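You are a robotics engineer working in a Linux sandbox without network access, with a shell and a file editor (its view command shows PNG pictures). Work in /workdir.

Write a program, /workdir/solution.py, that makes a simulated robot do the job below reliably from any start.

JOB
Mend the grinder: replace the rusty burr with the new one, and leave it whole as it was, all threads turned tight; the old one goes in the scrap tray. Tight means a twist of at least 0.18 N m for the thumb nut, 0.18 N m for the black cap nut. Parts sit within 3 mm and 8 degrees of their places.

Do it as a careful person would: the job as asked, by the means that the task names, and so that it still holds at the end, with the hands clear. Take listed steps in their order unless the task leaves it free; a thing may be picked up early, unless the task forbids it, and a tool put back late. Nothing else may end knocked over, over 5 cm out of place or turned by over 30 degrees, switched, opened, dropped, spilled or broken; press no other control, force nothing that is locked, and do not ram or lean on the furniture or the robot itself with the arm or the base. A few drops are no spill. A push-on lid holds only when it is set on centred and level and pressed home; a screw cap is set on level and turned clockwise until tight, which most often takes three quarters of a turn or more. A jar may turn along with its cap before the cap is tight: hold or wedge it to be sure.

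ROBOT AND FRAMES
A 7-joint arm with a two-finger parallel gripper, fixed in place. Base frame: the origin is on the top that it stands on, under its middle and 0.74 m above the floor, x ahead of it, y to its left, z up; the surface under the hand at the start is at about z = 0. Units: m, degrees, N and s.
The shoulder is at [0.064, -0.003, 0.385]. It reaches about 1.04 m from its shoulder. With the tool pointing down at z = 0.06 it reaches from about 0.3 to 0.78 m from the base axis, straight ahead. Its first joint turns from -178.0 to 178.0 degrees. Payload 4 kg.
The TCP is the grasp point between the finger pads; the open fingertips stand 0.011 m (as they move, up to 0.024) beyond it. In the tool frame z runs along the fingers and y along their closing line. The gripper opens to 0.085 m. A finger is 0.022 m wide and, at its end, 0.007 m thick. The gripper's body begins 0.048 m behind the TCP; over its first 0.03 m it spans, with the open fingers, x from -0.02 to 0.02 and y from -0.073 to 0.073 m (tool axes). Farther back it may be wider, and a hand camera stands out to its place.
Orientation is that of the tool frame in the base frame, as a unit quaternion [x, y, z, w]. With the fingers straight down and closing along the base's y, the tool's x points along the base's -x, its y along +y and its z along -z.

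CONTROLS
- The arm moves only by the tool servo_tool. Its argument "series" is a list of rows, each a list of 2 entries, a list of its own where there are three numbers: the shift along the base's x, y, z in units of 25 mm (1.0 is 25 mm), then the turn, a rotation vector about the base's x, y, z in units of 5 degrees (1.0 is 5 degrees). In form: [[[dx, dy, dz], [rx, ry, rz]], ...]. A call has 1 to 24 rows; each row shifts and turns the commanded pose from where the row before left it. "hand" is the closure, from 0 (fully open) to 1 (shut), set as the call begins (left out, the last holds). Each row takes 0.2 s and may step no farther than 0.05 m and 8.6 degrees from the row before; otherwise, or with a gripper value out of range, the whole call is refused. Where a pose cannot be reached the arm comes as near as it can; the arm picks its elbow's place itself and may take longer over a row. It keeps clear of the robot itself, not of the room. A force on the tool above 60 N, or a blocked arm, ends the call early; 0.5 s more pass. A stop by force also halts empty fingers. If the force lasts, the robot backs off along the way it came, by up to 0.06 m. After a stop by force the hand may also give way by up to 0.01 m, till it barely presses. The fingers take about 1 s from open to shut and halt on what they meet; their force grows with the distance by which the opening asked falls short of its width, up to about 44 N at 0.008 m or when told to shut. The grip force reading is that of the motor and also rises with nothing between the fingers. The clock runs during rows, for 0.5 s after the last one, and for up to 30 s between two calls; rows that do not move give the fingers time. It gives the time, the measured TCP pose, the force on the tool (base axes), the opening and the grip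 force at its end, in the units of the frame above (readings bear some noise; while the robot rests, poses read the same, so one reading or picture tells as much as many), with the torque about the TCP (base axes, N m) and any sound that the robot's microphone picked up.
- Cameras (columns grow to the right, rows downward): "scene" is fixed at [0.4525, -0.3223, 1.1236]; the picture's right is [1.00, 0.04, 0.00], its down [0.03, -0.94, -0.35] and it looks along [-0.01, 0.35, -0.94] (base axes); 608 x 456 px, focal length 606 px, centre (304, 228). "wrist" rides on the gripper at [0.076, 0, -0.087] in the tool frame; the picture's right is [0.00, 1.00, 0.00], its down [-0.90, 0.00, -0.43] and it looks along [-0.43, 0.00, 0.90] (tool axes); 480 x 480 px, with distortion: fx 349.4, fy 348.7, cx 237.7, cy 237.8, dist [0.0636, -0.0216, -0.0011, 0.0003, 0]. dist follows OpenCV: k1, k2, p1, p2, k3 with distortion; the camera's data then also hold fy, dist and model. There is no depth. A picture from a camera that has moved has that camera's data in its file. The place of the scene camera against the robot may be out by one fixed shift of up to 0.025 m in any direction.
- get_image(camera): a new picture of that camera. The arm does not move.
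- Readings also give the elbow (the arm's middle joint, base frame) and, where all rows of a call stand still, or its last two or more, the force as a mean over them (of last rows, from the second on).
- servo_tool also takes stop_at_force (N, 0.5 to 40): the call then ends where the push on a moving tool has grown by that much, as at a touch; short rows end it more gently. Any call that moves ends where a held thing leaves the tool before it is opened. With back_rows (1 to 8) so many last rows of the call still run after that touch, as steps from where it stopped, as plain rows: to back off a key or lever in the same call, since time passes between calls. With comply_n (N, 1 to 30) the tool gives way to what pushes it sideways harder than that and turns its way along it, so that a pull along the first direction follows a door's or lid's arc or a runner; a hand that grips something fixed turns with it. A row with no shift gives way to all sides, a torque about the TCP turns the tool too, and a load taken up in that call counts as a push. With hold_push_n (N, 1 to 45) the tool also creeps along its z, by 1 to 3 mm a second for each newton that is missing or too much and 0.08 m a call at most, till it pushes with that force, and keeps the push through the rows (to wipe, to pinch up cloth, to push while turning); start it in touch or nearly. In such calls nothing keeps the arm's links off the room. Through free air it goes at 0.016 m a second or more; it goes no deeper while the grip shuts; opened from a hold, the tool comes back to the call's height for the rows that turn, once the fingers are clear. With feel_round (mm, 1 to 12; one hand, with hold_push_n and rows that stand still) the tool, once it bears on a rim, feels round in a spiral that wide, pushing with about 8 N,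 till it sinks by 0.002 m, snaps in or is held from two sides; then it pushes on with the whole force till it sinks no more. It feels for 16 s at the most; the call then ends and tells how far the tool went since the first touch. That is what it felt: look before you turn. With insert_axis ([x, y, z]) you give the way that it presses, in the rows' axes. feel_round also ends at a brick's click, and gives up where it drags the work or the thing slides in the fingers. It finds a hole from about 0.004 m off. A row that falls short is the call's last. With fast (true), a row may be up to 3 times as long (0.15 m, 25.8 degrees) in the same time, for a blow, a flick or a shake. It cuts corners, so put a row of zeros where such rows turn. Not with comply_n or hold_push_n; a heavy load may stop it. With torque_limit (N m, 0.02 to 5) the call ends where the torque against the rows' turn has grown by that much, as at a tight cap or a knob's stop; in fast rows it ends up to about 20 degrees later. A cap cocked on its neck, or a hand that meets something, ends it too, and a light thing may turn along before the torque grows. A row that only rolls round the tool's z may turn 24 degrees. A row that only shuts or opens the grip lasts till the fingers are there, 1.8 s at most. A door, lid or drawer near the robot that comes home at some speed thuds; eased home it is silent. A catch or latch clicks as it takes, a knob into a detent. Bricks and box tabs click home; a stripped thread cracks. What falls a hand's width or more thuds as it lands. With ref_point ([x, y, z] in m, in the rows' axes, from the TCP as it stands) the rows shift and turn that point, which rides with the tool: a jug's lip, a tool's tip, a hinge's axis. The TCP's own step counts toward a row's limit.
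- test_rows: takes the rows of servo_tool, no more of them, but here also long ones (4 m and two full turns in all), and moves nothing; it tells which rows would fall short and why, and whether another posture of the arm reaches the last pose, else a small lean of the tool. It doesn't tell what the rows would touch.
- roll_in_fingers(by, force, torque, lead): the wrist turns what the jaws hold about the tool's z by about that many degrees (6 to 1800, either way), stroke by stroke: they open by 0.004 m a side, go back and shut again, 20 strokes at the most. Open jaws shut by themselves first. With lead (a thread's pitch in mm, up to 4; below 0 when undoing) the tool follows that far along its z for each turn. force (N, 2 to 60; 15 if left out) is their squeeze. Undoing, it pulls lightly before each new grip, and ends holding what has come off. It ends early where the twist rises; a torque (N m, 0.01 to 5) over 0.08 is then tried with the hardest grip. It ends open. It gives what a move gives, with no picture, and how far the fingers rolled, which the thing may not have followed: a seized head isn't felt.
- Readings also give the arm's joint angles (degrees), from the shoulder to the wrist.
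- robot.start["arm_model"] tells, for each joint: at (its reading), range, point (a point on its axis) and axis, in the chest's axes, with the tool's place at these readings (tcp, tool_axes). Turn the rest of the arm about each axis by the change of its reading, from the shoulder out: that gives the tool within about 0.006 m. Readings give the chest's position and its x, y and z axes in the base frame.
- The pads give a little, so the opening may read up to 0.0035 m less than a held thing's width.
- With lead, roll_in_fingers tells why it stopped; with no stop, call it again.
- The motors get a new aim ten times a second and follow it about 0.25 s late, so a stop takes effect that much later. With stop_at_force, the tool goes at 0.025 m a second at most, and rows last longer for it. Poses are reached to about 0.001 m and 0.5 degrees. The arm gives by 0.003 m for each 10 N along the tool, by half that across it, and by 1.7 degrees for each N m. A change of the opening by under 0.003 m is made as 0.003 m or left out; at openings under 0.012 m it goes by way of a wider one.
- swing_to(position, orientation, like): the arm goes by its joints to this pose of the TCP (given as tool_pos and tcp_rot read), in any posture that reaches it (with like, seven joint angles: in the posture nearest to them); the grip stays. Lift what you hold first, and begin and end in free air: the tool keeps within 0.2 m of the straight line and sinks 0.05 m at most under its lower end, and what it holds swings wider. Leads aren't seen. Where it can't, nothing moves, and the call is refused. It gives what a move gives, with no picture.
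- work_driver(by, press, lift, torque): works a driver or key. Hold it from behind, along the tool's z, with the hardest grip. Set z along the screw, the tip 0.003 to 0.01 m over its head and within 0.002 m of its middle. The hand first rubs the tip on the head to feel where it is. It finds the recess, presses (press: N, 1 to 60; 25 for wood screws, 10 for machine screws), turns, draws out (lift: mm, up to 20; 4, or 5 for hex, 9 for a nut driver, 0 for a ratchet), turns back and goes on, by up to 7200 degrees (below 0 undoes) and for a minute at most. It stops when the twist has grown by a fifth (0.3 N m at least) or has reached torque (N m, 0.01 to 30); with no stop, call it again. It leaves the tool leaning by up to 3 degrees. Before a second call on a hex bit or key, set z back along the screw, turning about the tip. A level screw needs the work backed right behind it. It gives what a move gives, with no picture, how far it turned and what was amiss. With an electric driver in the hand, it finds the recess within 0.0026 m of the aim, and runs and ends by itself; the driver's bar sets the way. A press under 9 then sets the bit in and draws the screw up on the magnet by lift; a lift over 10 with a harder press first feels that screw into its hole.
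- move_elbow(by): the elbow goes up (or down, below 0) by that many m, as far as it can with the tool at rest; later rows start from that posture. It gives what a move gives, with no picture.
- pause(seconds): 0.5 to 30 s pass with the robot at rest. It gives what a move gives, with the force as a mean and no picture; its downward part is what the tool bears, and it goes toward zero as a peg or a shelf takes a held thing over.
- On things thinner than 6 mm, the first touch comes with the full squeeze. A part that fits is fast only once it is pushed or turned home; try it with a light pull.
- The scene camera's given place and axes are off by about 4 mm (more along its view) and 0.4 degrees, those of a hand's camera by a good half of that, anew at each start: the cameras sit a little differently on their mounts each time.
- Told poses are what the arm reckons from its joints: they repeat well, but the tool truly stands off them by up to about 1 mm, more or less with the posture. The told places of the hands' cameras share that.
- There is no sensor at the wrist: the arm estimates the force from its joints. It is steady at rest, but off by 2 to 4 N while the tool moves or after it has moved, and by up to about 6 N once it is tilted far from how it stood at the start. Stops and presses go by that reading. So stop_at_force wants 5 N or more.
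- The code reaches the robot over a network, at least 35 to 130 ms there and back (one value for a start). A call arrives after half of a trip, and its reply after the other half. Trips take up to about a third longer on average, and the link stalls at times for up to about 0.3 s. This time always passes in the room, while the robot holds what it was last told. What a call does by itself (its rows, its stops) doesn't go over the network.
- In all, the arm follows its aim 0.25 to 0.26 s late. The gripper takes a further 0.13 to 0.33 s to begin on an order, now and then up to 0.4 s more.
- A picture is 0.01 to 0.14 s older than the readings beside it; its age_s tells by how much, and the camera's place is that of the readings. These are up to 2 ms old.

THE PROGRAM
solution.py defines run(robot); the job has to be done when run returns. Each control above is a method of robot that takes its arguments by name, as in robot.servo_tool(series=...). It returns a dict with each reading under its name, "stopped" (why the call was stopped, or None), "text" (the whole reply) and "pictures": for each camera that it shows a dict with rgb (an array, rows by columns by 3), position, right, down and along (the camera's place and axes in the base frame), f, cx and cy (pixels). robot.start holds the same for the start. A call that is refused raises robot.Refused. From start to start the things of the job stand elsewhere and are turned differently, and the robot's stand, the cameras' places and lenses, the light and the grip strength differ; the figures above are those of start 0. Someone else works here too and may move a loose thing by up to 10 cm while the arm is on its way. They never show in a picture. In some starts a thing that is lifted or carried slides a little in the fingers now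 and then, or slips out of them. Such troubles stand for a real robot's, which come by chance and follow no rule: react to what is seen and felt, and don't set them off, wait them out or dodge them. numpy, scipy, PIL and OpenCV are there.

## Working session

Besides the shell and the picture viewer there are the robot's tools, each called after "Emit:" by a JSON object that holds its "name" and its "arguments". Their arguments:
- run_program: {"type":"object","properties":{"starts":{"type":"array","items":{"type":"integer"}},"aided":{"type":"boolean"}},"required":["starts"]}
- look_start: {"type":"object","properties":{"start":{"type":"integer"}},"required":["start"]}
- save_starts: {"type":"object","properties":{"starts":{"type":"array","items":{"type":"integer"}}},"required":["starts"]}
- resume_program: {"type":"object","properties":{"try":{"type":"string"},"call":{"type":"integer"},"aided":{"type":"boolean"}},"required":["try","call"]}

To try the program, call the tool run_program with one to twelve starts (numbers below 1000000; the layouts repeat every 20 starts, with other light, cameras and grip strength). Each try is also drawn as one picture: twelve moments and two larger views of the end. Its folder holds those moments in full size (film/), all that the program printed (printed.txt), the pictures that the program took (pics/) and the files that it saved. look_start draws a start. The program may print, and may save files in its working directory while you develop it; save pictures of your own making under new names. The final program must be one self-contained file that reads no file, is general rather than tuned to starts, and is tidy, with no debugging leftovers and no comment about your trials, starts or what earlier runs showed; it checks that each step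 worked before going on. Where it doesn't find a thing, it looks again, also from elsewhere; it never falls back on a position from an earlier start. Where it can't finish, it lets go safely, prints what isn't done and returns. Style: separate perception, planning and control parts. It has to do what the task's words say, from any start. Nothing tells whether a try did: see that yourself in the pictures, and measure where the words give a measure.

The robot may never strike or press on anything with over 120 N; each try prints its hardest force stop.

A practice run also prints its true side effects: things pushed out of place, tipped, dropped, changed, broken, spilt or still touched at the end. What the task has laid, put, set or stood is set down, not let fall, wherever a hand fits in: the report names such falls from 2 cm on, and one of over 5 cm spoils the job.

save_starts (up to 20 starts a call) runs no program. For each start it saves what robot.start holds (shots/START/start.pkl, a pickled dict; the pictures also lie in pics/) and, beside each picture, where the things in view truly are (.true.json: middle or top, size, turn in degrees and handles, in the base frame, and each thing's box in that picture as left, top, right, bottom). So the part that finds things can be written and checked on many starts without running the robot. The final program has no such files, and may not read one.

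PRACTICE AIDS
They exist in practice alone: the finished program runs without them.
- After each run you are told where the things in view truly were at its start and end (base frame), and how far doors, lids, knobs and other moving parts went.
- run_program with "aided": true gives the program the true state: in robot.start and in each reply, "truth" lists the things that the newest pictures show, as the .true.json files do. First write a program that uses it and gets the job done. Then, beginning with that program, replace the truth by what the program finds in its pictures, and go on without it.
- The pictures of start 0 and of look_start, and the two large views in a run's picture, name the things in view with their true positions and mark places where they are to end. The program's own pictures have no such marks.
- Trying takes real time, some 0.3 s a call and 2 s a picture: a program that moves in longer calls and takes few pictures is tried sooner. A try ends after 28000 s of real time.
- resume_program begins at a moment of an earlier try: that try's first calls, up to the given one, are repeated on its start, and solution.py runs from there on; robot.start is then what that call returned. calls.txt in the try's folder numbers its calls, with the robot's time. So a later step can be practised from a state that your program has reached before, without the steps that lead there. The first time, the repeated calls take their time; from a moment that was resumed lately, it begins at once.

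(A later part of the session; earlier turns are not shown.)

Emit:
{"name": "run_program", "arguments": {"starts": [40,42,43,44,45,46,47,49,55,57], "aided": true}}

```text
start 40: the program ran to its end; ended at 1098 s after 526 calls; force stops 0; side effects: none; picture: runs/031_start40/film.png
truly, at the start (base frame, m): new burr middle [0.732, 0.013, 0.018], turned -91.0 degrees; grinder hopper middle [0.45, 0.16, 0.1], turned 0.0 degrees; black collar middle [0.45, 0.16, 0.137], turned 0.0 degrees; grinder crank middle [0.45, 0.204, 0.168], turned 90.0 degrees; thumb nut middle [0.365, 0.16, 0.087], turned 0.0 degrees; thumb nut middle [0.535, 0.16, 0.087], turned 0.0 degrees; black cap nut middle [0.45, 0.16, 0.167], turned 0.0 degrees; rusty burr middle [0.45, 0.16, 0.088], turned 0.0 degrees; bmill scrap top [0.8, 0.16, 0.004], turned 0.0 degrees
truly, at the end (base frame, m): new burr middle [0.45, 0.16, 0.088], turned -1.0 degrees; grinder hopper middle [0.451, 0.16, 0.1], turned 0.0 degrees; black collar middle [0.622, 0.165, 0.007], turned 18.0 degrees; grinder crank middle [0.442, 0.021, 0.024], turned 168.0 degrees; thumb nut middle [0.466, 0.244, 0.011], turned 151.0 degrees; thumb nut middle [0.535, 0.16, 0.087], turned -129.0 degrees; black cap nut middle [0.568, 0.038, 0.011], turned 38.0 degrees; rusty burr middle [0.799, 0.159, 0.022], turned -20.0 degrees; bmill scrap top [0.8, 0.16, 0.004], turned 0.0 degrees; leaflet middle [0.156, 0.391, 0.133], turned -8.0 degrees
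Trouble while trying to take off the right thumb nut: it slipped out of the fingers.
Trouble while trying to fit the new burr: it slipped out of the fingers.
Trouble while trying to fit the new burr: it is not where it was expected.
Trouble while trying to fit the left thumb nut: it slipped out of the fingers.
Trouble while trying to fit the left thumb nut: it slipped out of the fingers.
Trouble while trying to fit the left thumb nut: it is not where it was expected.
Trouble while trying to fit the left thumb nut: it is not where it was expected.
Trouble while trying to fit the left thumb nut: it is not where it was expected.
Trouble while trying to fit the left thumb nut: it is not where it was expected.
Trouble while trying to fit the left thumb nut: it is not where it was expected.
Trouble while trying to fit the left thumb nut: the fingers met something before they were round it.
Stopped: could not fit the left thumb nut. Not done: fit the left thumb nut; fit the collar; fit the crank; fit the cap nut; check the grinder and draw the hand clear.

start 42: the program ran to its end; ended at 1237 s after 537 calls; force stops 0; side effects: none; picture: runs/031_start42/film.png
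truly, at the start (base frame, m): new burr middle [0.555, 0.428, 0.018], turned 127.0 degrees; grinder hopper middle [0.55, 0.29, 0.1], turned -180.0 degrees; black collar middle [0.55, 0.29, 0.137], turned 180.0 degrees; grinder crank middle [0.55, 0.246, 0.168], turned -90.0 degrees; thumb nut middle [0.635, 0.29, 0.087], turned -180.0 degrees; thumb nut middle [0.465, 0.29, 0.087], turned -180.0 degrees; black cap nut middle [0.55, 0.29, 0.167], turned -180.0 degrees; rusty burr middle [0.55, 0.29, 0.088], turned -180.0 degrees; bmill scrap top [0.304, 0.336, 0.004], turned 4.0 degrees; scrap tray middle [0.304, 0.336, 0.015], turned 4.0 degrees
truly, at the end (base frame, m): new burr middle [0.55, 0.289, 0.088], turned 90.0 degrees; grinder hopper middle [0.55, 0.29, 0.1], turned 180.0 degrees; black collar middle [0.55, 0.291, 0.137], turned -158.0 degrees; grinder crank middle [0.547, 0.246, 0.168], turned -94.0 degrees; thumb nut middle [0.635, 0.29, 0.087], turned 5.0 degrees; thumb nut middle [0.465, 0.29, 0.087], turned 65.0 degrees; black cap nut middle [0.55, 0.29, 0.167], turned 151.0 degrees; rusty burr middle [0.305, 0.337, 0.022], turned -155.0 degrees; bmill scrap top [0.304, 0.336, 0.004], turned 4.0 degrees; scrap tray middle [0.304, 0.336, 0.015], turned 4.0 degrees; leaflet middle [0.765, 0.009, 0.133], turned -165.0 degrees
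Trouble while trying to take off the right thumb nut: it slipped out of the fingers.
Trouble while trying to fit the new burr: it slipped out of the fingers.
Trouble while trying to fit the right thumb nut: it slipped out of the fingers.
Trouble while trying to fit the cap nut: it slipped out of the fingers.
Done: the burr is changed, the threads are tight and the old burr is in the tray.

start 43: the program ran to its end; ended at 1437 s after 650 calls; force stops 0; side effects: none; picture: runs/031_start43/film.png
truly, at the start (base frame, m): new burr middle [0.511, 0.457, 0.018], turned 105.0 degrees; grinder hopper middle [0.55, 0.34, 0.1], turned -180.0 degrees; black collar middle [0.55, 0.34, 0.137], turned 180.0 degrees; grinder crank middle [0.55, 0.296, 0.168], turned -90.0 degrees; thumb nut middle [0.635, 0.34, 0.087], turned -180.0 degrees; thumb nut middle [0.465, 0.34, 0.087], turned -180.0 degrees; black cap nut middle [0.55, 0.34, 0.167], turned -180.0 degrees; rusty burr middle [0.55, 0.34, 0.088], turned -180.0 degrees; bmill scrap top [0.2, 0.34, 0.004], turned 180.0 degrees; leaflet middle [0.677, 0.103, 0.133], turned 176.0 degrees
truly, at the end (base frame, m): new burr middle [0.551, 0.34, 0.088], turned 90.0 degrees; grinder hopper middle [0.55, 0.34, 0.1], turned 180.0 degrees; black collar middle [0.551, 0.34, 0.137], turned -43.0 degrees; grinder crank middle [0.548, 0.296, 0.168], turned -93.0 degrees; thumb nut middle [0.635, 0.34, 0.087], turned 1.0 degrees; thumb nut middle [0.465, 0.34, 0.087], turned 40.0 degrees; black cap nut middle [0.55, 0.34, 0.167], turned 16.0 degrees; rusty burr middle [0.201, 0.341, 0.022], turned -173.0 degrees; bmill scrap top [0.2, 0.34, 0.004], turned -180.0 degrees; leaflet middle [0.676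, 0.096, 0.133], turned 178.0 degrees
Trouble while trying to take off the hopper: it slipped out of the fingers.
Trouble while trying to put the rusty burr in the scrap tray: it slipped out of the fingers.
Trouble while trying to fit the collar: it slipped out of the fingers.
Trouble while trying to fit the collar: it has moved.
Trouble while trying to fit the crank: it slipped out of the fingers.
Done: the burr is changed, the threads are tight and the old burr is in the tray.

start 44: the program ran to its end; ended at 1185 s after 557 calls; force stops 0; side effects: none; picture: runs/031_start44/film.png
truly, at the start (base frame, m): new burr middle [0.634, -0.017, 0.018], turned -141.0 degrees; grinder hopper middle [0.45, 0.16, 0.1], turned 0.0 degrees; black collar middle [0.45, 0.16, 0.137], turned 0.0 degrees; grinder crank middle [0.45, 0.204, 0.168], turned 90.0 degrees; thumb nut middle [0.365, 0.16, 0.087], turned 0.0 degrees; thumb nut middle [0.535, 0.16, 0.087], turned 0.0 degrees; black cap nut middle [0.45, 0.16, 0.167], turned 0.0 degrees; rusty burr middle [0.45, 0.16, 0.088], turned 0.0 degrees; bmill scrap top [0.8, 0.16, 0.004], turned 0.0 degrees; leaflet middle [0.289, 0.404, 0.133], turned 3.0 degrees
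truly, at the end (base frame, m): new burr middle [0.45, 0.159, 0.088], turned -90.0 degrees; grinder hopper middle [0.451, 0.16, 0.1], turned 0.0 degrees; black collar middle [0.45, 0.159, 0.137], turned 52.0 degrees; grinder crank middle [0.453, 0.203, 0.168], turned 86.0 degrees; thumb nut middle [0.365, 0.16, 0.087], turned -156.0 degrees; thumb nut middle [0.535, 0.16, 0.087], turned 111.0 degrees; black cap nut middle [0.45, 0.16, 0.167], turned -168.0 degrees; rusty burr middle [0.8, 0.159, 0.022], turned 0.0 degrees; bmill scrap top [0.8, 0.16, 0.004], turned 0.0 degrees; leaflet middle [0.289, 0.404, 0.133], turned 3.0 degrees
Trouble while trying to take off the collar: it slipped out of the fingers.
Trouble while trying to fit the right thumb nut: it is not where it was expected.
Trouble while trying to fit the right thumb nut: it slipped out of the fingers.
Trouble while trying to fit the left thumb nut: it slipped out of the fingers.
Done: the burr is changed, the threads are tight and the old burr is in the tray.

start 45: the program ran to its end; ended at 1083 s after 469 calls; force stops 0; side effects: none; picture: runs/031_start45/film.png
truly, at the start (base frame, m): new burr middle [0.232, -0.681, 0.018], turned 141.0 degrees; grinder hopper middle [0.11, -0.5, 0.1], turned -90.0 degrees; black collar middle [0.11, -0.5, 0.137], turned -90.0 degrees; grinder crank middle [0.154, -0.5, 0.168], turned 0.0 degrees; thumb nut middle [0.11, -0.415, 0.087], turned -90.0 degrees; thumb nut middle [0.11, -0.585, 0.087], turned -90.0 degrees; black cap nut middle [0.11, -0.5, 0.167], turned -90.0 degrees; rusty burr middle [0.11, -0.5, 0.088], turned -90.0 degrees; bmill scrap top [0.105, -0.718, 0.004], turned 151.0 degrees; leaflet middle [0.341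, -0.244, 0.133], turned -88.0 degrees
truly, at the end (base frame, m): new burr middle [0.109, -0.5, 0.088], turned 180.0 degrees; grinder hopper middle [0.11, -0.5, 0.1], turned -90.0 degrees; black collar middle [0.109, -0.499, 0.137], turned 93.0 degrees; grinder crank middle [0.154, -0.502, 0.168], turned -4.0 degrees; thumb nut middle [0.11, -0.415, 0.087], turned 110.0 degrees; thumb nut middle [0.11, -0.585, 0.087], turned 5.0 degrees; black cap nut middle [0.11, -0.5, 0.167], turned 123.0 degrees; rusty burr middle [0.104, -0.719, 0.022], turned -100.0 degrees; bmill scrap top [0.105, -0.718, 0.004], turned 151.0 degrees; scrap tray middle [0.105, -0.718, 0.015], turned 151.0 degrees; leaflet middle [0.341, -0.244, 0.133], turned -88.0 degrees
Trouble while trying to fit the right thumb nut: it slipped out of the fingers.
Done: the burr is changed, the threads are tight and the old burr is in the tray.

start 46: the program ran to its end; ended at 1606 s after 772 calls; force stops 0; side effects: none; picture: runs/031_start46/film.png
truly, at the start (base frame, m): new burr middle [0.576, -0.114, 0.018], turned 126.0 degrees; grinder hopper middle [0.55, 0.06, 0.1], turned 0.0 degrees; black collar middle [0.55, 0.06, 0.137], turned 0.0 degrees; grinder crank middle [0.55, 0.104, 0.168], turned 90.0 degrees; thumb nut middle [0.465, 0.06, 0.087], turned 0.0 degrees; thumb nut middle [0.635, 0.06, 0.087], turned 0.0 degrees; black cap nut middle [0.55, 0.06, 0.167], turned 0.0 degrees; rusty burr middle [0.55, 0.06, 0.088], turned 0.0 degrees; bmill scrap top [0.758, 0.039, 0.004], turned 170.0 degrees
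truly, at the end (base frame, m): new burr middle [0.55, 0.059, 0.088], turned 180.0 degrees; grinder hopper middle [0.551, 0.06, 0.1], turned 0.0 degrees; black collar middle [0.55, 0.059, 0.137], turned 14.0 degrees; grinder crank middle [0.553, 0.103, 0.168], turned 86.0 degrees; thumb nut middle [0.465, 0.06, 0.087], turned 69.0 degrees; thumb nut middle [0.635, 0.06, 0.087], turned -170.0 degrees; black cap nut middle [0.55, 0.06, 0.167], turned 71.0 degrees; rusty burr middle [0.759, 0.039, 0.022], turned 3.0 degrees; bmill scrap top [0.758, 0.039, 0.004], turned 170.0 degrees; scrap tray middle [0.758, 0.039, 0.015], turned 170.0 degrees; leaflet middle [0.341, 0.325, 0.133], turned 5.0 degrees
Trouble while trying to take off the crank: it slipped out of the fingers.
Trouble while trying to take off the crank: it has moved.
Trouble while trying to take off the crank: it has moved.
Trouble while trying to take off the crank: it has moved.
Trouble while trying to take off the crank: it has moved.
Trouble while trying to take off the crank: it has moved.
Trouble while trying to take off the crank: it has moved.
Trouble while trying to take off the collar: it slipped out of the fingers.
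Trouble while trying to put the rusty burr in the scrap tray: the hand was held back as it rose.
Trouble while trying to fit the left thumb nut: it slipped out of the fingers.
Trouble while trying to fit the left thumb nut: it is not where it was expected.
Trouble while trying to fit the collar: it is not where it was expected.
Trouble while trying to fit the collar: it slipped out of the fingers.
Trouble while trying to fit the crank: it slipped out of the fingers.
Trouble while trying to fit the cap nut: it is not where it was expected.
Done: the burr is changed, the threads are tight and the old burr is in the tray.

start 47: the program ran to its end; ended at 283 s after 115 calls; force stops 0; side effects: bmill top on the floor; picture: runs/031_start47/film.png
truly, at the start (base frame, m): new burr middle [0.179, 0.434, 0.018], turned 71.0 degrees; grinder hopper middle [0.5, 0.29, 0.1], turned -180.0 degrees; black collar middle [0.5, 0.29, 0.137], turned 180.0 degrees; grinder crank middle [0.5, 0.246, 0.168], turned -90.0 degrees; thumb nut middle [0.585, 0.29, 0.087], turned -180.0 degrees; thumb nut middle [0.415, 0.29, 0.087], turned -180.0 degrees; black cap nut middle [0.5, 0.29, 0.167], turned -180.0 degrees; rusty burr middle [0.5, 0.29, 0.088], turned -180.0 degrees; bmill scrap top [0.274, 0.292, 0.004], turned -111.0 degrees; scrap tray middle [0.274, 0.292, 0.015], turned -111.0 degrees
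truly, at the end (base frame, m): new burr middle [0.179, 0.434, 0.018], turned 71.0 degrees; grinder hopper middle [0.5, 0.29, 0.1], turned -180.0 degrees; black collar middle [0.5, 0.29, 0.137], turned -180.0 degrees; grinder crank middle [0.5, 0.243, 0.162], turned -90.0 degrees; thumb nut middle [0.585, 0.29, 0.087], turned -180.0 degrees; thumb nut middle [0.415, 0.29, 0.087], turned -180.0 degrees; rusty burr middle [0.5, 0.29, 0.088], turned -180.0 degrees; bmill scrap top [0.274, 0.292, 0.004], turned -111.0 degrees
Trouble while trying to take off the cap nut: it slipped out of the fingers.
Stopped: the cap nut was not found. Not done: take off the cap nut; take off the crank; take off the collar; take off the left thumb nut; take off the right thumb nut; take off the hopper; put the rusty burr in the scrap tray; fit the new burr; fit the hopper; fit the right thumb nut; fit the left thumb nut; fit the collar; fit the crank; fit the cap nut; check the grinder and draw the hand clear.

start 49: the program ran to its end; ended at 1323 s after 592 calls; force stops 0; side effects: none; picture: runs/031_start49/film.png
truly, at the start (base frame, m): new burr middle [0.087, 0.415, 0.018], turned 27.0 degrees; grinder hopper middle [0.5, 0.29, 0.1], turned -180.0 degrees; black collar middle [0.5, 0.29, 0.137], turned 180.0 degrees; grinder crank middle [0.5, 0.246, 0.168], turned -90.0 degrees; thumb nut middle [0.585, 0.29, 0.087], turned -180.0 degrees; thumb nut middle [0.415, 0.29, 0.087], turned -180.0 degrees; black cap nut middle [0.5, 0.29, 0.167], turned -180.0 degrees; rusty burr middle [0.5, 0.29, 0.088], turned -180.0 degrees; bmill scrap top [0.15, 0.29, 0.004], turned 180.0 degrees; scrap tray middle [0.15, 0.29, 0.015], turned 180.0 degrees
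truly, at the end (base frame, m): new burr middle [0.5, 0.291, 0.088], turned 0.0 degrees; grinder hopper middle [0.499, 0.291, 0.1], turned 180.0 degrees; black collar middle [0.5, 0.291, 0.137], turned -114.0 degrees; grinder crank middle [0.498, 0.246, 0.168], turned -94.0 degrees; thumb nut middle [0.585, 0.29, 0.087], turned 177.0 degrees; thumb nut middle [0.415, 0.29, 0.087], turned 10.0 degrees; black cap nut middle [0.5, 0.29, 0.167], turned 4.0 degrees; rusty burr middle [0.15, 0.291, 0.022], turned -152.0 degrees; bmill scrap top [0.15, 0.29, 0.004], turned 180.0 degrees; leaflet middle [0.786, 0.06, 0.133], turned -168.0 degrees
Trouble while trying to take off the crank: it slipped out of the fingers.
Trouble while trying to put the rusty burr in the scrap tray: it slipped out of the fingers.
Trouble while trying to put the rusty burr in the scrap tray: it slipped out of the fingers.
Trouble while trying to fit the hopper: it slipped out of the fingers.
Trouble while trying to fit the right thumb nut: it slipped out of the fingers.
Trouble while trying to fit the left thumb nut: it is not where it was expected.
Done: the burr is changed, the threads are tight and the old burr is in the tray.

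start 55: the program ran to its end; ended at 885 s after 389 calls; force stops 0; side effects: none; picture: runs/031_start55/film.png
truly, at the start (base frame, m): new burr middle [0.309, -0.274, 0.018], turned 93.0 degrees; grinder hopper middle [0.24, -0.5, 0.1], turned 90.0 degrees; black collar middle [0.24, -0.5, 0.137], turned 90.0 degrees; grinder crank middle [0.196, -0.5, 0.168], turned 180.0 degrees; thumb nut middle [0.24, -0.585, 0.087], turned 90.0 degrees; thumb nut middle [0.24, -0.415, 0.087], turned 90.0 degrees; black cap nut middle [0.24, -0.5, 0.167], turned 90.0 degrees; rusty burr middle [0.24, -0.5, 0.088], turned 90.0 degrees; bmill scrap top [0.24, -0.15, 0.004], turned 90.0 degrees; scrap tray middle [0.24, -0.15, 0.015], turned 90.0 degrees
truly, at the end (base frame, m): new burr middle [0.239, -0.5, 0.088], turned 90.0 degrees; grinder hopper middle [0.24, -0.499, 0.1], turned 90.0 degrees; black collar middle [0.401, -0.443, 0.007], turned 142.0 degrees; grinder crank middle [0.099, -0.41, 0.024], turned 81.0 degrees; thumb nut middle [0.324, -0.431, 0.013], turned -25.0 degrees; thumb nut middle [0.24, -0.415, 0.087], turned -33.0 degrees; black cap nut middle [0.371, -0.502, 0.011], turned -154.0 degrees; rusty burr middle [0.255, -0.166, 0.022], turned 108.0 degrees; bmill scrap top [0.24, -0.15, 0.004], turned 90.0 degrees; scrap tray middle [0.24, -0.15, 0.015], turned 90.0 degrees
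Trouble while trying to put the rusty burr in the scrap tray: the hand was held back as it rose.
Trouble while trying to fit the hopper: it slipped out of the fingers.
Trouble while trying to fit the left thumb nut: it slipped out of the fingers.
Trouble while trying to fit the left thumb nut: no way to take it.
Trouble while trying to fit the left thumb nut: no way to take it.
Trouble while trying to fit the left thumb nut: no way to take it.
Trouble while trying to fit the left thumb nut: no way to take it.
Trouble while trying to fit the left thumb nut: no way to take it.
Trouble while trying to fit the left thumb nut: no way to take it.
Trouble while trying to fit the left thumb nut: no way to take it.
Stopped: could not fit the left thumb nut. Not done: fit the left thumb nut; fit the collar; fit the crank; fit the cap nut; check the grinder and draw the hand clear.

start 57: the program ran to its end; ended at 1300 s after 565 calls; force stops 0; side effects: none; picture: runs/031_start57/film.png
truly, at the start (base frame, m): new burr middle [0.634, -0.127, 0.018], turned 138.0 degrees; grinder hopper middle [0.55, 0.06, 0.1], turned 0.0 degrees; black collar middle [0.55, 0.06, 0.137], turned 0.0 degrees; grinder crank middle [0.55, 0.104, 0.168], turned 90.0 degrees; thumb nut middle [0.465, 0.06, 0.087], turned 0.0 degrees; thumb nut middle [0.635, 0.06, 0.087], turned 0.0 degrees; black cap nut middle [0.55, 0.06, 0.167], turned 0.0 degrees; rusty burr middle [0.55, 0.06, 0.088], turned 0.0 degrees; bmill scrap top [0.754, 0.07, 0.004], turned -162.0 degrees
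truly, at the end (base frame, m): new burr middle [0.55, 0.06, 0.088], turned -180.0 degrees; grinder hopper middle [0.549, 0.06, 0.1], turned 0.0 degrees; black collar middle [0.55, 0.059, 0.137], turned 22.0 degrees; grinder crank middle [0.552, 0.104, 0.168], turned 87.0 degrees; thumb nut middle [0.465, 0.06, 0.087], turned -178.0 degrees; thumb nut middle [0.635, 0.06, 0.087], turned 174.0 degrees; black cap nut middle [0.55, 0.06, 0.167], turned -144.0 degrees; rusty burr middle [0.755, 0.07, 0.022], turned 6.0 degrees; bmill scrap top [0.754, 0.07, 0.004], turned -162.0 degrees; scrap tray middle [0.754, 0.07, 0.015], turned -162.0 degrees; leaflet middle [0.272, 0.27, 0.133], turned -12.0 degrees
Trouble while trying to take off the crank: it slipped out of the fingers.
Trouble while trying to take off the hopper: it slipped out of the fingers.
Trouble while trying to fit the collar: it slipped out of the fingers.
Trouble while trying to fit the cap nut: it slipped out of the fingers.
Done: the burr is changed, the threads are tight and the old burr is in the tray.
```

```bash
cd /workdir; cat dev/around.sh; for r in 46 55; do n=$(grep -n "PRINT.*held back" runs/031_start$r/log.txt | head -1 | cut -d: -f1); sed -n "$((n-12)),$((n+30))p" runs/031_start$r/log.txt | grep -v "pic wrist" | cut -c1-220; echo; done
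```

```text
#!/bin/bash
# around.sh run pattern before after [nth]
n=$(grep -n "$2" /workdir/runs/$1/log.txt | sed -n "${5:-1}p" | cut -d: -f1)
sed -n "$((n-$3)),$((n+$4))p" /workdir/runs/$1/log.txt | grep -v "\. pic" | sed 's/  */ /g; s/\.0\([],]\)/\1/g; s/stop_at_force/saf/; s/ (0.0s)//; s/stopped in //' | cut -c1-${W:-185}
 331  743.5     . servo 4 d[0.0,0.0,-40.0] r[0.0,0.0,0.0] {'stop_at_force': 8} -> p[550.0,59.3,119.9] h14 F[-0.3,-0.3,1.3] Tz0.0 g39.6 J-14,17,38,-7  
 332  743.5     ~ follow rusty burr 0.44 at [551.0,61.0,88.0] yaw -0 tilt 0.1 ERR [0.5,0.6,0.1] dyaw -0.0 truetilt 0 (0.0s)
 333  744.8     . servo 1 d[0.0,0.0,0.0] r[0.0,0.0,0.0] {'hand': 1.0} -> p[550.1,59.4,120.1] h14 F[-0.4,-0.1,1.9] Tz-0.02 g24.8 J-14,17,38,-7  
 333  744.8     = held [-0.5,0.0,50.2] crook 0.4 regrasps 0 next 0
 334  746.9   . servo 2 d[0.0,0.0,37.0] r[0.0,0.0,0.0] {'stop_at_force': 20} -> p[550.5,59.2,157.6] h14 F[1.6,-1.5,-1.5] Tz-0.02 g24.8 J-15,15,43,-6  
 334  746.9   INJECTED DROP
 335  748.1   . servo 1 d[0.0,0.0,0.0] r[0.0,0.0,0.0] {'hand': 0.54} -> p[550.6,59.2,157.7] h14 F[2.3,-1.6,-0.8] Tz-0.05 g38.8 J-15,15,43,-6  
 336  749.5   . servo 1 d[0.0,0.0,0.0] r[0.0,0.0,0.0] {'hand': 1.0} -> p[550.4,59.7,157.5] h14 F[1.6,0.1,-0.6] Tz-0.02 g9.7 J-15,15,43,-6  
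 337  750.8   . servo 5 d[0.0,0.0,74.0] r[0.0,0.0,0.0] {'stop_at_force': 20} -> p[550.3,59.7,157.5] h14 F[2.4,-0.6,-0.4] Tz-0.18 g9.7 J-15,15,43,-6 STOP stopped in row 1: the force on the tool changed by as much as was a
 338  752.1   . servo 11 d[0.0,0.0,-37.6] r[0.0,0.0,0.0] {'stop_at_force': 10} -> p[550.3,59.7,157.5] h14 F[2.5,-1.0,0.1] Tz-0.15 g9.7 J-15,15,43,-6 STOP stopped in row 3: the force on the tool changed by as much as was 
 339  753.5   . servo 1 d[0.0,0.0,0.0] r[0.0,0.0,0.0] {'hand': 0.53} -> p[550.4,59.5,157.4] h14 F[1.9,-1.2,-0.7] Tz-0.02 g40.5 J-15,15,43,-5  
 339  753.5 PRINT Trouble while trying to put the rusty burr in the scrap tray: the hand was held back as it rose.
 339  753.5 RECOVER
 340  754.6   . servo 1 d[0.0,0.0,0.0] r[0.0,0.0,0.0] {'hand': 0.47} -> p[550.3,59.0,157.1] h14 F[2.2,-0.5,-0.3] Tz-0.08 g45.2 J-15,15,43,-6  
 341  757.2   . pause 0 d[0.0,0.0,0.0] r[0.0,0.0,0.0] {'seconds': 2} -> p[550.3,59.0,157.1] h14 F[2.1,-0.6,-0.3] Tz-0.08 g45.2 J-15,15,43,-6  
 341  757.2 SCRAP rusty burr
 341  757.2   FIND rusty burr
 342  759.0     . servo 6 d[0.0,0.0,92.6] r[0.0,0.0,-0.0]  -> p[550.3,59.6,250.4] h14 F[0.3,-2.6,0.8] Tz-0.08 g45.2 J-17,12,57,-3  
 343  759.0     ~ candidates rusty burr 0.30 [565.0,64.0,136.0]; 0.16 [526.0,-217.0,22.0] (0.3s)
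 343  759.0     _INSPECT rusty burr
 344  761.9       . servo 9 d[14.8,3.7,-28.4] r[0.0,0.0,48.0]  -> p[565.9,62.9,220.8] h62 F[1.4,-0.2,-1.0] Tz-0.02 g45.2 J-28,22,57,37  
 346  765.8       . servo 16 d[-0.8,0.2,1.0] r[-0.0,-0.0,-110.0]  -> p[564.3,62.9,222.5] h-48 F[0.4,-2.8,-0.2] Tz-0.01 g45.2 J0,-0,54,-54  
 347  765.8       ~ identify rusty burr 0.49 at [551.0,61.0,88.0] yaw 1 tilt 0.0 ERR [0.9,0.7,-0.0] dyaw 1.0 truetilt 0 (10.1s)
 347  765.8   PICK rusty burr
 349  779.0     . servo 9 d[-14.3,-3.1,-53.0] r[-0.0,-0.0,49.0] {'hand': 0.53} -> p[549.8,59.7,169.9] h1 F[0.9,0.0,0.1] Tz-0.02 g40.5 J-12,11,45,-15  
 350  779.0     ~ follow rusty burr 0.43 at [551.0,61.0,87.0] yaw 0 tilt 0.0 ERR [0.5,0.6,-0.9] dyaw 0.3 truetilt 0 (0.0s)
 352  780.4     . servo 2 d[0.3,-0.1,-10.2] r[0.0,0.0,-1.0]  -> p[550.5,59.9,159.8] h0 F[-0.5,-0.6,-1.7] Tz-0.25 g40.5 J-11,11,44,-16  
 353  782.7     . servo 4 d[0.0,0.0,-40.0] r[0.0,0.0,0.0] {'stop_at_force': 8} -> p[550.9,60.0,119.9] h0 F[0.0,-0.5,-0.2] Tz0.18 g40.5 J-10,12,39,-17  
 354  782.7     ~ follow rusty burr 0.50 at [551.0,61.0,88.0] yaw 0 tilt 0.1 ERR [0.6,0.6,-0.3] dyaw 0.1 truetilt 0 (0.0s)
 355  784.1     . servo 1 d[0.0,0.0,0.0] r[0.0,0.0,0.0] {'hand': 1.0} -> p[550.8,60.0,119.7] h0 F[-0.3,-0.1,-0.1] Tz0.16 g24.8 J-10,12,39,-17  
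 355  784.1     = held [-0.3,0.0,50.1] crook 0.4 regrasps 0 next 0
 356  789.4   . servo 7 d[0.0,0.0,111.0] r[0.0,0.0,0.0] {'stop_at_force': 20} -> p[550.2,60.0,230.9] h0 F[0.8,0.1,-1.7] Tz0.0 g24.8 J-14,10,54,-15  
 357  792.6   . servo 13 d[207.5,-21.3,-70.7] r[0.0,-0.0,3.0]  -> p[757.8,39.2,159.7] h3 F[1.7,0.0,-2.2] Tz-0.09 g24.8 J-11,11,77,-4  
 358  792.6   ~ track bmill scrap 0.61 at [759.0,39.0,15.0] yaw 170 tilt 0.1 ERR [0.6,0.2,0.0] dyaw 0.3 truetilt None (0.0s)
 359  792.6   SET_DOWN
 360  794.5     . servo 5 d[0.6,-0.4,-65.6] r[0.0,0.0,0.0]  -> p[758.6,38.5,94.3] h3 F[1.6,1.8,-1.4] Tz0.02 g24.8 J-10,11,71,-4  

 198  506.1     . servo 3 d[0.0,0.0,-40.0] r[0.0,0.0,0.0] {'stop_at_force': 8} -> p[238.8,-499.6,120.2] h-76 F[-1.6,-1.3,0.5] Tz0.01 g39.6 J-14,16,44,-18  
 199  506.1     ~ follow rusty burr 0.37 at [240.0,-500.0,88.0] yaw 92 tilt 0.0 ERR [0.2,0.3,-0.4] dyaw 1.7 truetilt 0 (0.8s)
 200  508.4     . servo 1 d[0.0,0.0,0.0] r[0.0,0.0,0.0] {'hand': 1.0} -> p[238.9,-499.6,120.4] h-76 F[-0.9,-1.2,0.6] Tz0.02 g24.8 J-14,16,44,-18  
 200  508.4     = held [0.1,0.0,50.1] crook 0.2 regrasps 0 next 0
 201  511.2   . servo 3 d[0.0,0.0,55.5] r[0.0,0.0,0.0] {'stop_at_force': 20} -> p[238.8,-499.8,176.5] h-76 F[-1.6,0.1,-1.5] Tz-0.12 g24.8 J-15,14,50,-16  
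 201  511.2   INJECTED DROP
 202  512.4   . servo 1 d[0.0,0.0,0.0] r[0.0,0.0,0.0] {'hand': 0.54} -> p[238.8,-499.8,176.5] h-76 F[-1.6,0.4,0.3] Tz0.06 g38.8 J-15,14,50,-16  
 203  513.8   . servo 1 d[0.0,0.0,0.0] r[0.0,0.0,0.0] {'hand': 1.0} -> p[239.5,-499.7,176.2] h-76 F[0.0,1.0,0.6] Tz0.19 g9.5 J-15,14,50,-16  
 204  515.1   . servo 4 d[0.0,0.0,55.5] r[0.0,0.0,0.0] {'stop_at_force': 20} -> p[239.5,-499.7,176.3] h-76 F[-0.8,0.7,1.3] Tz0.14 g9.5 J-15,13,50,-16 STOP stopped in row 1: the force on the tool changed by as much as was
 205  516.3   . servo 16 d[0.0,0.0,-56.1] r[0.0,0.0,0.0] {'stop_at_force': 10} -> p[239.5,-499.7,176.2] h-76 F[-1.4,0.7,1.7] Tz0.05 g9.5 J-14,13,50,-16 STOP stopped in row 3: the force on the tool changed by as much as w
 206  517.7   . servo 1 d[0.0,0.0,0.0] r[0.0,0.0,0.0] {'hand': 0.53} -> p[239.2,-499.9,176.1] h-76 F[-1.4,0.2,0.8] Tz0.09 g40.5 J-15,13,50,-16  
 206  517.7 PRINT Trouble while trying to put the rusty burr in the scrap tray: the hand was held back as it rose.
 206  517.7 RECOVER
 207  518.7   . servo 1 d[0.0,0.0,0.0] r[0.0,0.0,0.0] {'hand': 0.47} -> p[239.3,-499.8,176.1] h-76 F[-1.4,0.1,0.8] Tz0.09 g45.2 J-15,13,50,-16  
 208  521.2   . pause 0 d[0.0,0.0,0.0] r[0.0,0.0,0.0] {'seconds': 2} -> p[239.3,-499.9,176.1] h-76 F[-1.3,0.2,0.7] Tz0.08 g45.2 J-15,13,50,-16  
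 208  521.2 SCRAP rusty burr
 208  521.2   FIND rusty burr
 209  522.8     . servo 5 d[0.0,0.0,73.8] r[0.0,-0.0,-0.0]  -> p[239.2,-500.1,249.9] h-76 F[-0.9,0.7,1.7] Tz-0.08 g45.2 J-15,11,60,-14  
 210  522.8     ~ candidates rusty burr 0.31 [243.0,-514.0,136.0]; 0.01 [220.0,-375.0,-0.0]; 0.01 [280.0,-473.0,70.0]; 0.01 [280.0,-473.0,70.0] (0.5s)
 210  522.8     _INSPECT rusty burr
 211  525.8       . servo 9 d[3.4,-13.9,-28.2] r[0.0,-0.0,-50.0]  -> p[242.8,-514.0,222.2] h-126 F[1.3,-0.6,0.3] Tz-0.03 g45.2 J-2,2,58,-56  
 213  529.9       . servo 16 d[-0.1,-0.1,-0.5] r[-0.0,-0.0,110.0]  -> p[242.2,-513.9,222.3] h-15 F[0.1,0.6,-0.5] Tz0.05 g45.2 J-30,24,61,37  
 214  529.9       ~ identify rusty burr 0.44 at [240.0,-499.0,88.0] yaw 1 tilt 0.0 ERR [0.1,0.6,0.0] dyaw 3.2 truetilt 0 (22.0s)
 214  529.9   PICK rusty burr
 216  553.7     . servo 4 d[-2.7,14.0,-18.5] r[0.0,-0.0,-14.0] {'hand': 0.53} -> p[240.1,-499.6,203.7] h-29 F[0.9,-2.6,-0.4] Tz-0.13 g40.5 J-26,22,56,25  
 217  555.8     . servo 3 d[0.0,0.0,-33.6] r[0.0,0.0,0.0] {'stop_at_force': 10} -> p[239.8,-500.1,170.0] h-29 F[0.5,-0.8,1.6] Tz0.27 g40.5 J-26,24,52,23  
 218  555.8     ~ follow rusty burr 0.45 at [241.0,-500.0,91.0] yaw -0 tilt 3.1 ERR [1.1,0.1,3.5] dyaw 1.9 truetilt 0 (0.8s)
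 220  558.0     . servo 3 d[0.0,0.0,33.6] r[0.0,0.0,0.0]  -> p[239.8,-499.9,203.8] h-29 F[-1.7,-0.5,0.8] Tz0.04 g40.5 J-27,22,56,24  
 221  559.8     . servo 6 d[-0.6,0.3,0.1] r[-0.0,0.0,-31.0] {'hand': 0.53} -> p[239.4,-499.6,203.8] h-60 F[-0.3,-1.1,2.9] Tz-0.01 g40.5 J-19,16,55,-2  
 222  562.3     . servo 4 d[0.0,0.0,-43.6] r[0.0,0.0,0.0] {'stop_at_force': 10} -> p[239.8,-499.4,159.5] h-60 F[0.2,-1.1,1.2] Tz0.14 g40.5 J-18,17,49,-3  
 223  563.5     . servo 2 d[0.0,0.0,0.0] r[0.0,0.0,0.0]  -> p[239.8,-499.6,159.9] h-60 F[0.2,-1.1,1.1] Tz0.14 g40.5 J-18,17,49,-3  
 224  565.8     . servo 4 d[0.0,0.0,-40.0] r[0.0,0.0,0.0] {'stop_at_force': 8} -> p[240.3,-498.9,120.1] h-60 F[0.0,-0.2,-0.2] Tz-0.03 g40.5 J-16,18,44,-4  
 225  565.8     ~ follow rusty burr 0.40 at [241.0,-500.0,89.0] yaw -0 tilt 1.4 ERR [0.8,0.1,0.8] dyaw 1.6 truetilt 0 (0.8s)
 226  568.1     . servo 1 d[0.0,0.0,0.0] r[0.0,0.0,0.0] {'hand': 1.0} -> p[239.0,-499.2,120.3] h-60 F[0.0,-0.1,-0.7] Tz0.07 g24.5 J-16,18,44,-4  
 226  568.1     = held [0.3,0.0,50.0] crook 0.2 regrasps 0 next 0
 227  573.4   . servo 7 d[0.0,0.0,111.0] r[0.0,0.0,0.0] {'stop_at_force': 20} -> p[239.4,-499.1,231.7] h-60 F[-0.8,-2.0,-1.1] Tz0.08 g24.5 J-19,15,59,-1  
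 228  578.2   . servo 21 d[51.6,309.5,-71.1] r[-0.0,-0.0,21.0]  -> p[290.7,-190.7,161.1] h-40 F[-0.8,-1.2,0.7] Tz-0.11 g24.5 J-20,24,23,-25  
```

```bash
cd /workdir; for r in 40 55; do echo == $r; awk '/FIT left thumb nut/{f=1} f' runs/031_start$r/log.txt | grep -E "PRINT|identify|track|follow|INJ|STOP|held" | cut -c1-210 | head -42; done
```

```text
== 40
 382  868.2     ~ track thumb nut 0.65 at [513.0,291.0,11.0] yaw 18 tilt 0.0 ERR [-1.0,1.0,0.0] dyaw 0.0 truetilt 0 (0.0s)
 386  872.5     ~ track thumb nut 0.57 at [513.0,291.0,11.0] yaw 24 tilt 0.0 ERR [-1.1,1.1,0.0] dyaw 0.0 truetilt 0 (0.0s)
 387  874.2     = held [-0.1,0.0,33.9] crook 0.0 regrasps 0 next 0
 390  878.1     INJECTED DROP
 392  881.0 PRINT Trouble while trying to fit the left thumb nut: it slipped out of the fingers.
 400  894.2       ~ identify thumb nut 0.68 at [505.0,283.0,11.0] yaw -0 tilt 0.0 ERR [-0.8,0.4,0.0] dyaw 0.0 truetilt 0 (0.7s)
 403  898.6     ~ track thumb nut 0.66 at [505.0,283.0,11.0] yaw -3 tilt 0.0 ERR [-0.8,0.1,0.0] dyaw 0.0 truetilt 0 (0.0s)
 407  902.5     ~ track thumb nut 0.53 at [505.0,283.0,11.0] yaw -10 tilt 0.0 ERR [-0.9,0.4,0.0] dyaw 0.0 truetilt 0 (0.0s)
 408  904.2     = held [-0.5,0.0,33.7] crook 0.2 regrasps 0 next 0
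 411  909.2     . servo 19 d[-142.3,-123.1,62.0] r[0.0,0.0,130.0]  -> p[452.9,231.6,152.1] h93 F[2.0,0.9,-0.5] Tz-0.2 g0.0 J-21,22,40,43 STOP stopped in row 8: the held thing left the tool; the commanded pose i
 411  909.2 PRINT Trouble while trying to fit the left thumb nut: it slipped out of the fingers.
 419  922.1       ~ identify thumb nut 0.69 at [465.0,244.0,11.0] yaw 1 tilt 0.0 ERR [-0.6,0.4,0.0] dyaw 0.0 truetilt 0 (0.7s)
 423  929.7     ~ track thumb nut 0.61 at [465.0,244.0,11.0] yaw 3 tilt 0.0 ERR [-0.6,0.4,0.0] dyaw 0.0 truetilt 0 (0.0s)
 427  933.6     ~ track thumb nut 0.19 at [465.0,244.0,11.0] yaw -13 tilt 0.0 ERR [-0.7,0.3,0.0] dyaw 0.0 truetilt 0 (0.0s)
 429  937.1 PRINT Trouble while trying to fit the left thumb nut: it is not where it was expected.
 438  951.4       ~ identify thumb nut 0.67 at [465.0,244.0,11.0] yaw 0 tilt 0.0 ERR [-0.5,0.3,0.0] dyaw 0.0 truetilt 0 (0.6s)
 442  959.3     ~ track thumb nut 0.63 at [466.0,244.0,11.0] yaw 0 tilt 0.0 ERR [-0.4,0.1,0.0] dyaw 0.0 truetilt 0 (0.0s)
 446  963.3     ~ track thumb nut 0.19 at [465.0,244.0,11.0] yaw 19 tilt 0.0 ERR [-0.5,0.3,0.0] dyaw 0.0 truetilt 0 (0.0s)
 448  966.7 PRINT Trouble while trying to fit the left thumb nut: it is not where it was expected.
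 458  981.8       ~ identify thumb nut 0.69 at [465.0,244.0,11.0] yaw 2 tilt 0.0 ERR [-0.5,0.4,0.0] dyaw 0.0 truetilt 0 (0.7s)
 462  989.6     ~ track thumb nut 0.60 at [466.0,244.0,11.0] yaw 3 tilt 0.0 ERR [-0.4,0.3,0.0] dyaw 0.0 truetilt 0 (0.0s)
 466  993.6     ~ track thumb nut 0.19 at [466.0,244.0,11.0] yaw -2 tilt 0.0 ERR [-0.4,0.2,0.0] dyaw 0.0 truetilt 0 (0.0s)
 468  997.0 PRINT Trouble while trying to fit the left thumb nut: it is not where it was expected.
 477 1011.2       ~ identify thumb nut 0.66 at [466.0,244.0,11.0] yaw -0 tilt 0.0 ERR [-0.4,0.3,0.1] dyaw 0.0 truetilt 0 (0.7s)
 481 1019.1     ~ track thumb nut 0.62 at [466.0,244.0,11.0] yaw 0 tilt 0.0 ERR [-0.5,0.3,0.0] dyaw 0.0 truetilt 0 (0.0s)
 485 1023.1     ~ track thumb nut 0.18 at [465.0,244.0,11.0] yaw -6 tilt 0.0 ERR [-0.6,0.2,0.0] dyaw 0.0 truetilt 0 (0.0s)
 487 1026.5 PRINT Trouble while trying to fit the left thumb nut: it is not where it was expected.
 496 1040.8       ~ identify thumb nut 0.69 at [466.0,244.0,11.0] yaw -1 tilt 0.0 ERR [-0.3,0.2,0.0] dyaw 0.0 truetilt 0 (0.7s)
 500 1048.6     ~ track thumb nut 0.63 at [466.0,244.0,11.0] yaw -0 tilt 0.0 ERR [-0.4,0.3,0.0] dyaw 0.0 truetilt 0 (0.0s)
 504 1052.5     ~ track thumb nut 0.19 at [466.0,244.0,11.0] yaw -12 tilt 0.0 ERR [-0.5,0.2,0.0] dyaw 0.0 truetilt 0 (0.0s)
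 506 1056.0 PRINT Trouble while trying to fit the left thumb nut: it is not where it was expected.
 515 1070.5       ~ identify thumb nut 0.69 at [466.0,244.0,11.0] yaw -1 tilt 0.0 ERR [-0.4,0.3,0.0] dyaw 0.0 truetilt 0 (0.7s)
 519 1078.3     ~ track thumb nut 0.61 at [465.0,244.0,11.0] yaw -2 tilt 0.0 ERR [-0.5,0.1,0.0] dyaw 0.0 truetilt 0 (0.0s)
 522 1082.4     . servo 3 d[0.0,0.0,-40.0] r[0.0,0.0,0.0] {'stop_at_force': 8} -> p[465.9,243.9,36.9] h88 F[1.0,0.7,1.4] Tz0.03 g38.1 J-15,28,28,34 STOP stopped in row 3: the force on the tool changed by as muc
 524 1085.6 PRINT Trouble while trying to fit the left thumb nut: the fingers met something before they were round it.
 524 1085.6 PRINT Stopped: could not fit the left thumb nut. Not done: fit the left thumb nut; fit the collar; fit the crank; fit the cap nut; check the grinder and draw the hand clear.
== 55
 356  825.5     ~ track thumb nut 0.68 at [369.0,-357.0,11.0] yaw 118 tilt 0.0 ERR [0.6,-0.0,0.0] dyaw 0.0 truetilt 0 (0.0s)
 361  832.1     ~ track thumb nut 0.70 at [368.0,-357.0,11.0] yaw 119 tilt 0.0 ERR [0.3,0.4,0.0] dyaw 0.0 truetilt 0 (0.0s)
 362  833.6     = held [-0.5,0.0,33.5] crook 0.1 regrasps 0 next 0
 365  837.6     INJECTED DROP
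 367  840.4 PRINT Trouble while trying to fit the left thumb nut: it slipped out of the fingers.
 375  853.2       ~ identify thumb nut 0.52 at [324.0,-431.0,13.0] yaw 65 tilt 90.0 ERR [0.3,0.3,0.3] dyaw 0.0 truetilt 90 (0.7s)
 375  853.2 PRINT Trouble while trying to fit the left thumb nut: no way to take it.
 377  857.4 PRINT Trouble while trying to fit the left thumb nut: no way to take it.
 379  860.8 PRINT Trouble while trying to fit the left thumb nut: no way to take it.
 381  864.2 PRINT Trouble while trying to fit the left thumb nut: no way to take it.
 383  867.6 PRINT Trouble while trying to fit the left thumb nut: no way to take it.
 385  871.0 PRINT Trouble while trying to fit the left thumb nut: no way to take it.
 387  874.4 PRINT Trouble while trying to fit the left thumb nut: no way to take it.
 387  874.4 PRINT Stopped: could not fit the left thumb nut. Not done: fit the left thumb nut; fit the collar; fit the crank; fit the cap nut; check the grinder and draw the hand clear.
```

```bash
cd /workdir; awk '/TAKE_OFF crank/{f=1} /TAKE_OFF collar/{f=0} f' runs/031_start46/log.txt | grep -E "PRINT|identify|track|follow|INJ|STOP|held" | cut -c1-180 | head -40; for r in runs/031_*; do grep -B3 "PRINT.*\(not where\|has moved\)" $r/log.txt | grep "~ \(track\|follow\)" | sed "s#^#${r:14} #" | cut -c1-170; done | grep -v "^40.*0.1[89] at"; cat dev/t18.py
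```

```text
  63  178.1     ~ follow grinder crank 0.61 at [549.0,105.0,168.0] yaw 2 tilt 0.1 ERR [0.4,-0.4,1.8] dyaw -0.2 truetilt 3 (0.0s)
  67  181.8     ~ follow grinder crank 0.58 at [549.0,104.0,169.0] yaw 2 tilt 0.1 ERR [0.3,-0.5,2.9] dyaw 0.1 truetilt 3 (0.0s)
  68  183.6     = held [-0.6,0.0,25.9] crook 0.1 regrasps 0 next 0
  72  187.6       INJECTED DROP
  74  190.4 PRINT Trouble while trying to take off the crank: it slipped out of the fingers.
  82  202.9       ~ identify grinder crank 0.51 at [515.0,46.0,139.0] yaw 15 tilt 0.0 ERR [-1.7,0.5,-11.0] dyaw -0.2 truetilt 0 (6.8s)
  85  212.6     ~ track grinder crank 0.54 at [513.0,42.0,139.0] yaw 15 tilt 0.1 ERR [-4.0,-4.4,-10.9] dyaw -0.1 truetilt 0 (0.0s)
  90  219.7     ~ track grinder crank 0.26 at [517.0,48.0,139.0] yaw 13 tilt 0.0 ERR [0.4,2.0,-10.9] dyaw -1.6 truetilt 0 (0.0s)
  92  223.1 PRINT Trouble while trying to take off the crank: it has moved.
 100  235.4       ~ identify grinder crank 0.49 at [515.0,47.0,139.0] yaw 15 tilt 0.0 ERR [-2.0,0.9,-10.8] dyaw -0.1 truetilt 0 (6.5s)
 103  245.0     ~ track grinder crank 0.49 at [513.0,41.0,139.0] yaw 15 tilt 0.0 ERR [-3.9,-5.0,-10.8] dyaw -0.2 truetilt 0 (0.0s)
 108  252.1     ~ track grinder crank 0.25 at [518.0,48.0,139.0] yaw 14 tilt 0.0 ERR [0.8,1.7,-10.7] dyaw -1.5 truetilt 0 (0.0s)
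 110  255.4 PRINT Trouble while trying to take off the crank: it has moved.
 118  267.9       ~ identify grinder crank 0.49 at [515.0,47.0,139.0] yaw 15 tilt 0.0 ERR [-2.1,1.0,-10.7] dyaw -0.2 truetilt 0 (6.7s)
 121  277.5     ~ track grinder crank 0.64 at [513.0,42.0,139.0] yaw 15 tilt 0.1 ERR [-4.1,-4.0,-10.6] dyaw -0.3 truetilt 0 (0.0s)
 126  284.6     ~ track grinder crank 0.27 at [518.0,48.0,139.0] yaw 14 tilt 0.0 ERR [0.9,1.7,-10.6] dyaw -1.5 truetilt 0 (0.0s)
 128  288.0 PRINT Trouble while trying to take off the crank: it has moved.
 136  300.1       ~ identify grinder crank 0.49 at [515.0,47.0,139.0] yaw 15 tilt 0.0 ERR [-2.2,0.8,-10.6] dyaw -0.2 truetilt 0 (7.1s)
 139  310.1     ~ track grinder crank 0.65 at [513.0,42.0,140.0] yaw 15 tilt 0.1 ERR [-3.9,-3.9,-10.5] dyaw -0.2 truetilt 0 (0.0s)
 144  317.2     ~ track grinder crank 0.25 at [517.0,47.0,140.0] yaw 15 tilt 0.0 ERR [0.1,0.8,-10.4] dyaw -0.4 truetilt 0 (0.0s)
 146  320.6 PRINT Trouble while trying to take off the crank: it has moved.
 154  332.7       ~ identify grinder crank 0.50 at [515.0,47.0,140.0] yaw 15 tilt 0.0 ERR [-1.9,1.0,-10.4] dyaw -0.3 truetilt 0 (7.1s)
 157  342.6     ~ track grinder crank 0.48 at [514.0,41.0,140.0] yaw 15 tilt 0.0 ERR [-3.4,-4.8,-10.4] dyaw -0.3 truetilt 0 (0.0s)
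 162  349.6     ~ track grinder crank 0.30 at [518.0,47.0,140.0] yaw 14 tilt 0.0 ERR [0.7,1.4,-10.3] dyaw -1.4 truetilt 0 (0.0s)
 164  352.9 PRINT Trouble while trying to take off the crank: it has moved.
 172  365.2       ~ identify grinder crank 0.49 at [515.0,47.0,140.0] yaw 15 tilt 0.0 ERR [-2.1,0.9,-10.3] dyaw -0.2 truetilt 0 (7.6s)
 175  375.7     ~ track grinder crank 0.49 at [514.0,41.0,140.0] yaw 15 tilt 0.0 ERR [-3.5,-5.0,-10.2] dyaw -0.3 truetilt 0 (0.0s)
 180  382.8     ~ track grinder crank 0.28 at [518.0,47.0,140.0] yaw 14 tilt 0.0 ERR [0.8,1.1,-10.2] dyaw -1.2 truetilt 0 (0.0s)
 182  386.1 PRINT Trouble while trying to take off the crank: it has moved.
 190  398.4       ~ identify grinder crank 0.50 at [515.0,47.0,140.0] yaw 15 tilt 0.0 ERR [-1.9,0.8,-10.2] dyaw -0.2 truetilt 0 (6.5s)
 193  410.2     ~ track grinder crank 0.62 at [515.0,54.0,140.0] yaw 15 tilt 0.0 ERR [-1.8,8.1,-10.1] dyaw -0.2 truetilt 0 (0.0s)
 197  413.9     ~ track grinder crank 0.43 at [514.0,57.0,140.0] yaw 15 tilt 0.1 ERR [-3.1,11.3,-9.9] dyaw 0.1 truetilt 0 (0.0s)
 198  415.5     = held [-3.3,0.0,26.0] crook 0.3 regrasps 0 next 0
 203  420.8         ~ follow grinder crank 0.65 at [427.0,-71.0,68.0] yaw 49 tilt 0.9 ERR [-3.4,3.8,-3.6] dyaw 0.4 truetilt 1 (1.0s)
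 203  420.8         = held [1.7,0.1,21.6] crook 0.8 slid 6.8
 206  427.6       . servo 23 d[0.0,0.0,-22.0] r[0.0,0.0,0.0] {'stop_at_force': 6} -> p[459.8,-101.7,24.3] h-40 F[1.5,0.3,-1.5] Tz0.02 g23.9 J5,-21,14,-6 STOP stopped in row 9: the 
 209  430.6         ~ track grinder crank 0.68 at [432.0,-78.0,24.0] yaw 49 tilt 0.1 ERR [-0.7,1.4,0.0] dyaw -0.4 truetilt 0 (0.0s)
40  248  590.6     ~ track new burr 0.00 at [701.0,30.0,18.0] yaw 45 tilt 0.0 ERR [-64.4,0.6,0.0] dyaw 0.5 truetilt 0 (0.0s)
43  432 1018.2     ~ track black collar 0.43 at [504.0,224.0,17.0] yaw -94 tilt 90.0 ERR [-0.6,1.8,1.0] dyaw 0.0 truetilt 90 (0.0s)
44  276  616.7     ~ track thumb nut 0.00 at [611.0,100.0,11.0] yaw -7 tilt 0.0 ERR [-10.5,-66.1,-0.0] dyaw 0.0 truetilt 0 (0.0s)
46   90  219.7     ~ track grinder crank 0.26 at [517.0,48.0,139.0] yaw 13 tilt 0.0 ERR [0.4,2.0,-10.9] dyaw -1.6 truetilt 0 (0.0s)
46  108  252.1     ~ track grinder crank 0.25 at [518.0,48.0,139.0] yaw 14 tilt 0.0 ERR [0.8,1.7,-10.7] dyaw -1.5 truetilt 0 (0.0s)
46  126  284.6     ~ track grinder crank 0.27 at [518.0,48.0,139.0] yaw 14 tilt 0.0 ERR [0.9,1.7,-10.6] dyaw -1.5 truetilt 0 (0.0s)
46  144  317.2     ~ track grinder crank 0.25 at [517.0,47.0,140.0] yaw 15 tilt 0.0 ERR [0.1,0.8,-10.4] dyaw -0.4 truetilt 0 (0.0s)
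46  162  349.6     ~ track grinder crank 0.30 at [518.0,47.0,140.0] yaw 14 tilt 0.0 ERR [0.7,1.4,-10.3] dyaw -1.4 truetilt 0 (0.0s)
46  180  382.8     ~ track grinder crank 0.28 at [518.0,47.0,140.0] yaw 14 tilt 0.0 ERR [0.8,1.1,-10.2] dyaw -1.2 truetilt 0 (0.0s)
46  491 1051.9     ~ track thumb nut 0.02 at [371.0,104.0,11.0] yaw -11 tilt 180.0 ERR [-0.3,0.4,0.0] dyaw 0.0 truetilt 180 (0.0s)
46  607 1285.0     ~ track black collar 0.17 at [658.0,-27.0,7.0] yaw -1 tilt 0.0 ERR [0.8,-0.1,0.0] dyaw 0.0 truetilt 0 (0.0s)
46  709 1445.6     ~ track black cap nut 0.00 at [527.0,-74.0,11.0] yaw -65 tilt 0.0 ERR [-8.1,101.2,-0.0] dyaw 0.0 truetilt 0 (0.0s)
49  397  902.7     ~ track thumb nut 0.00 at [408.0,404.0,11.0] yaw -161 tilt 0.0 ERR [-30.9,19.9,-2.0] dyaw 0.0 truetilt 90 (0.0s)
exec(open('/workdir/dev/rp.py').read())
run=sys.argv[1]; name=sys.argv[2]; ids=[int(a) for a in sys.argv[3:]]
rec,shop=surveyed(run)
ims=[]
for i in ids:
    while rec[i][0]!='get_image': i+=1
    v=view_at(shop,rec,i) if rec[i][1]['camera']=='wrist' else View(pic(rec,i))
    T=[t for t in rec[i][2].get('truth',[]) if name in t['name']]
    if not T: ims.append(label(cv2.resize(pic(rec,i)['rgb'][:,:,::-1],(400,400)),f'{i} none')); continue
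    t=min(T,key=lambda t:np.linalg.norm(np.array(t['centre'])-(v.tool[:3,3] if v.tool is not None else 0)))
    im,org=crop(pic(rec,i)['rgb'],v.project([t['centre']])[0],100,2)
    ims.append(label(im,f"{i} {t['centre']} tilt {t['tilt']}"))
sheet(ims,3,'/workdir/v/b.png')
```

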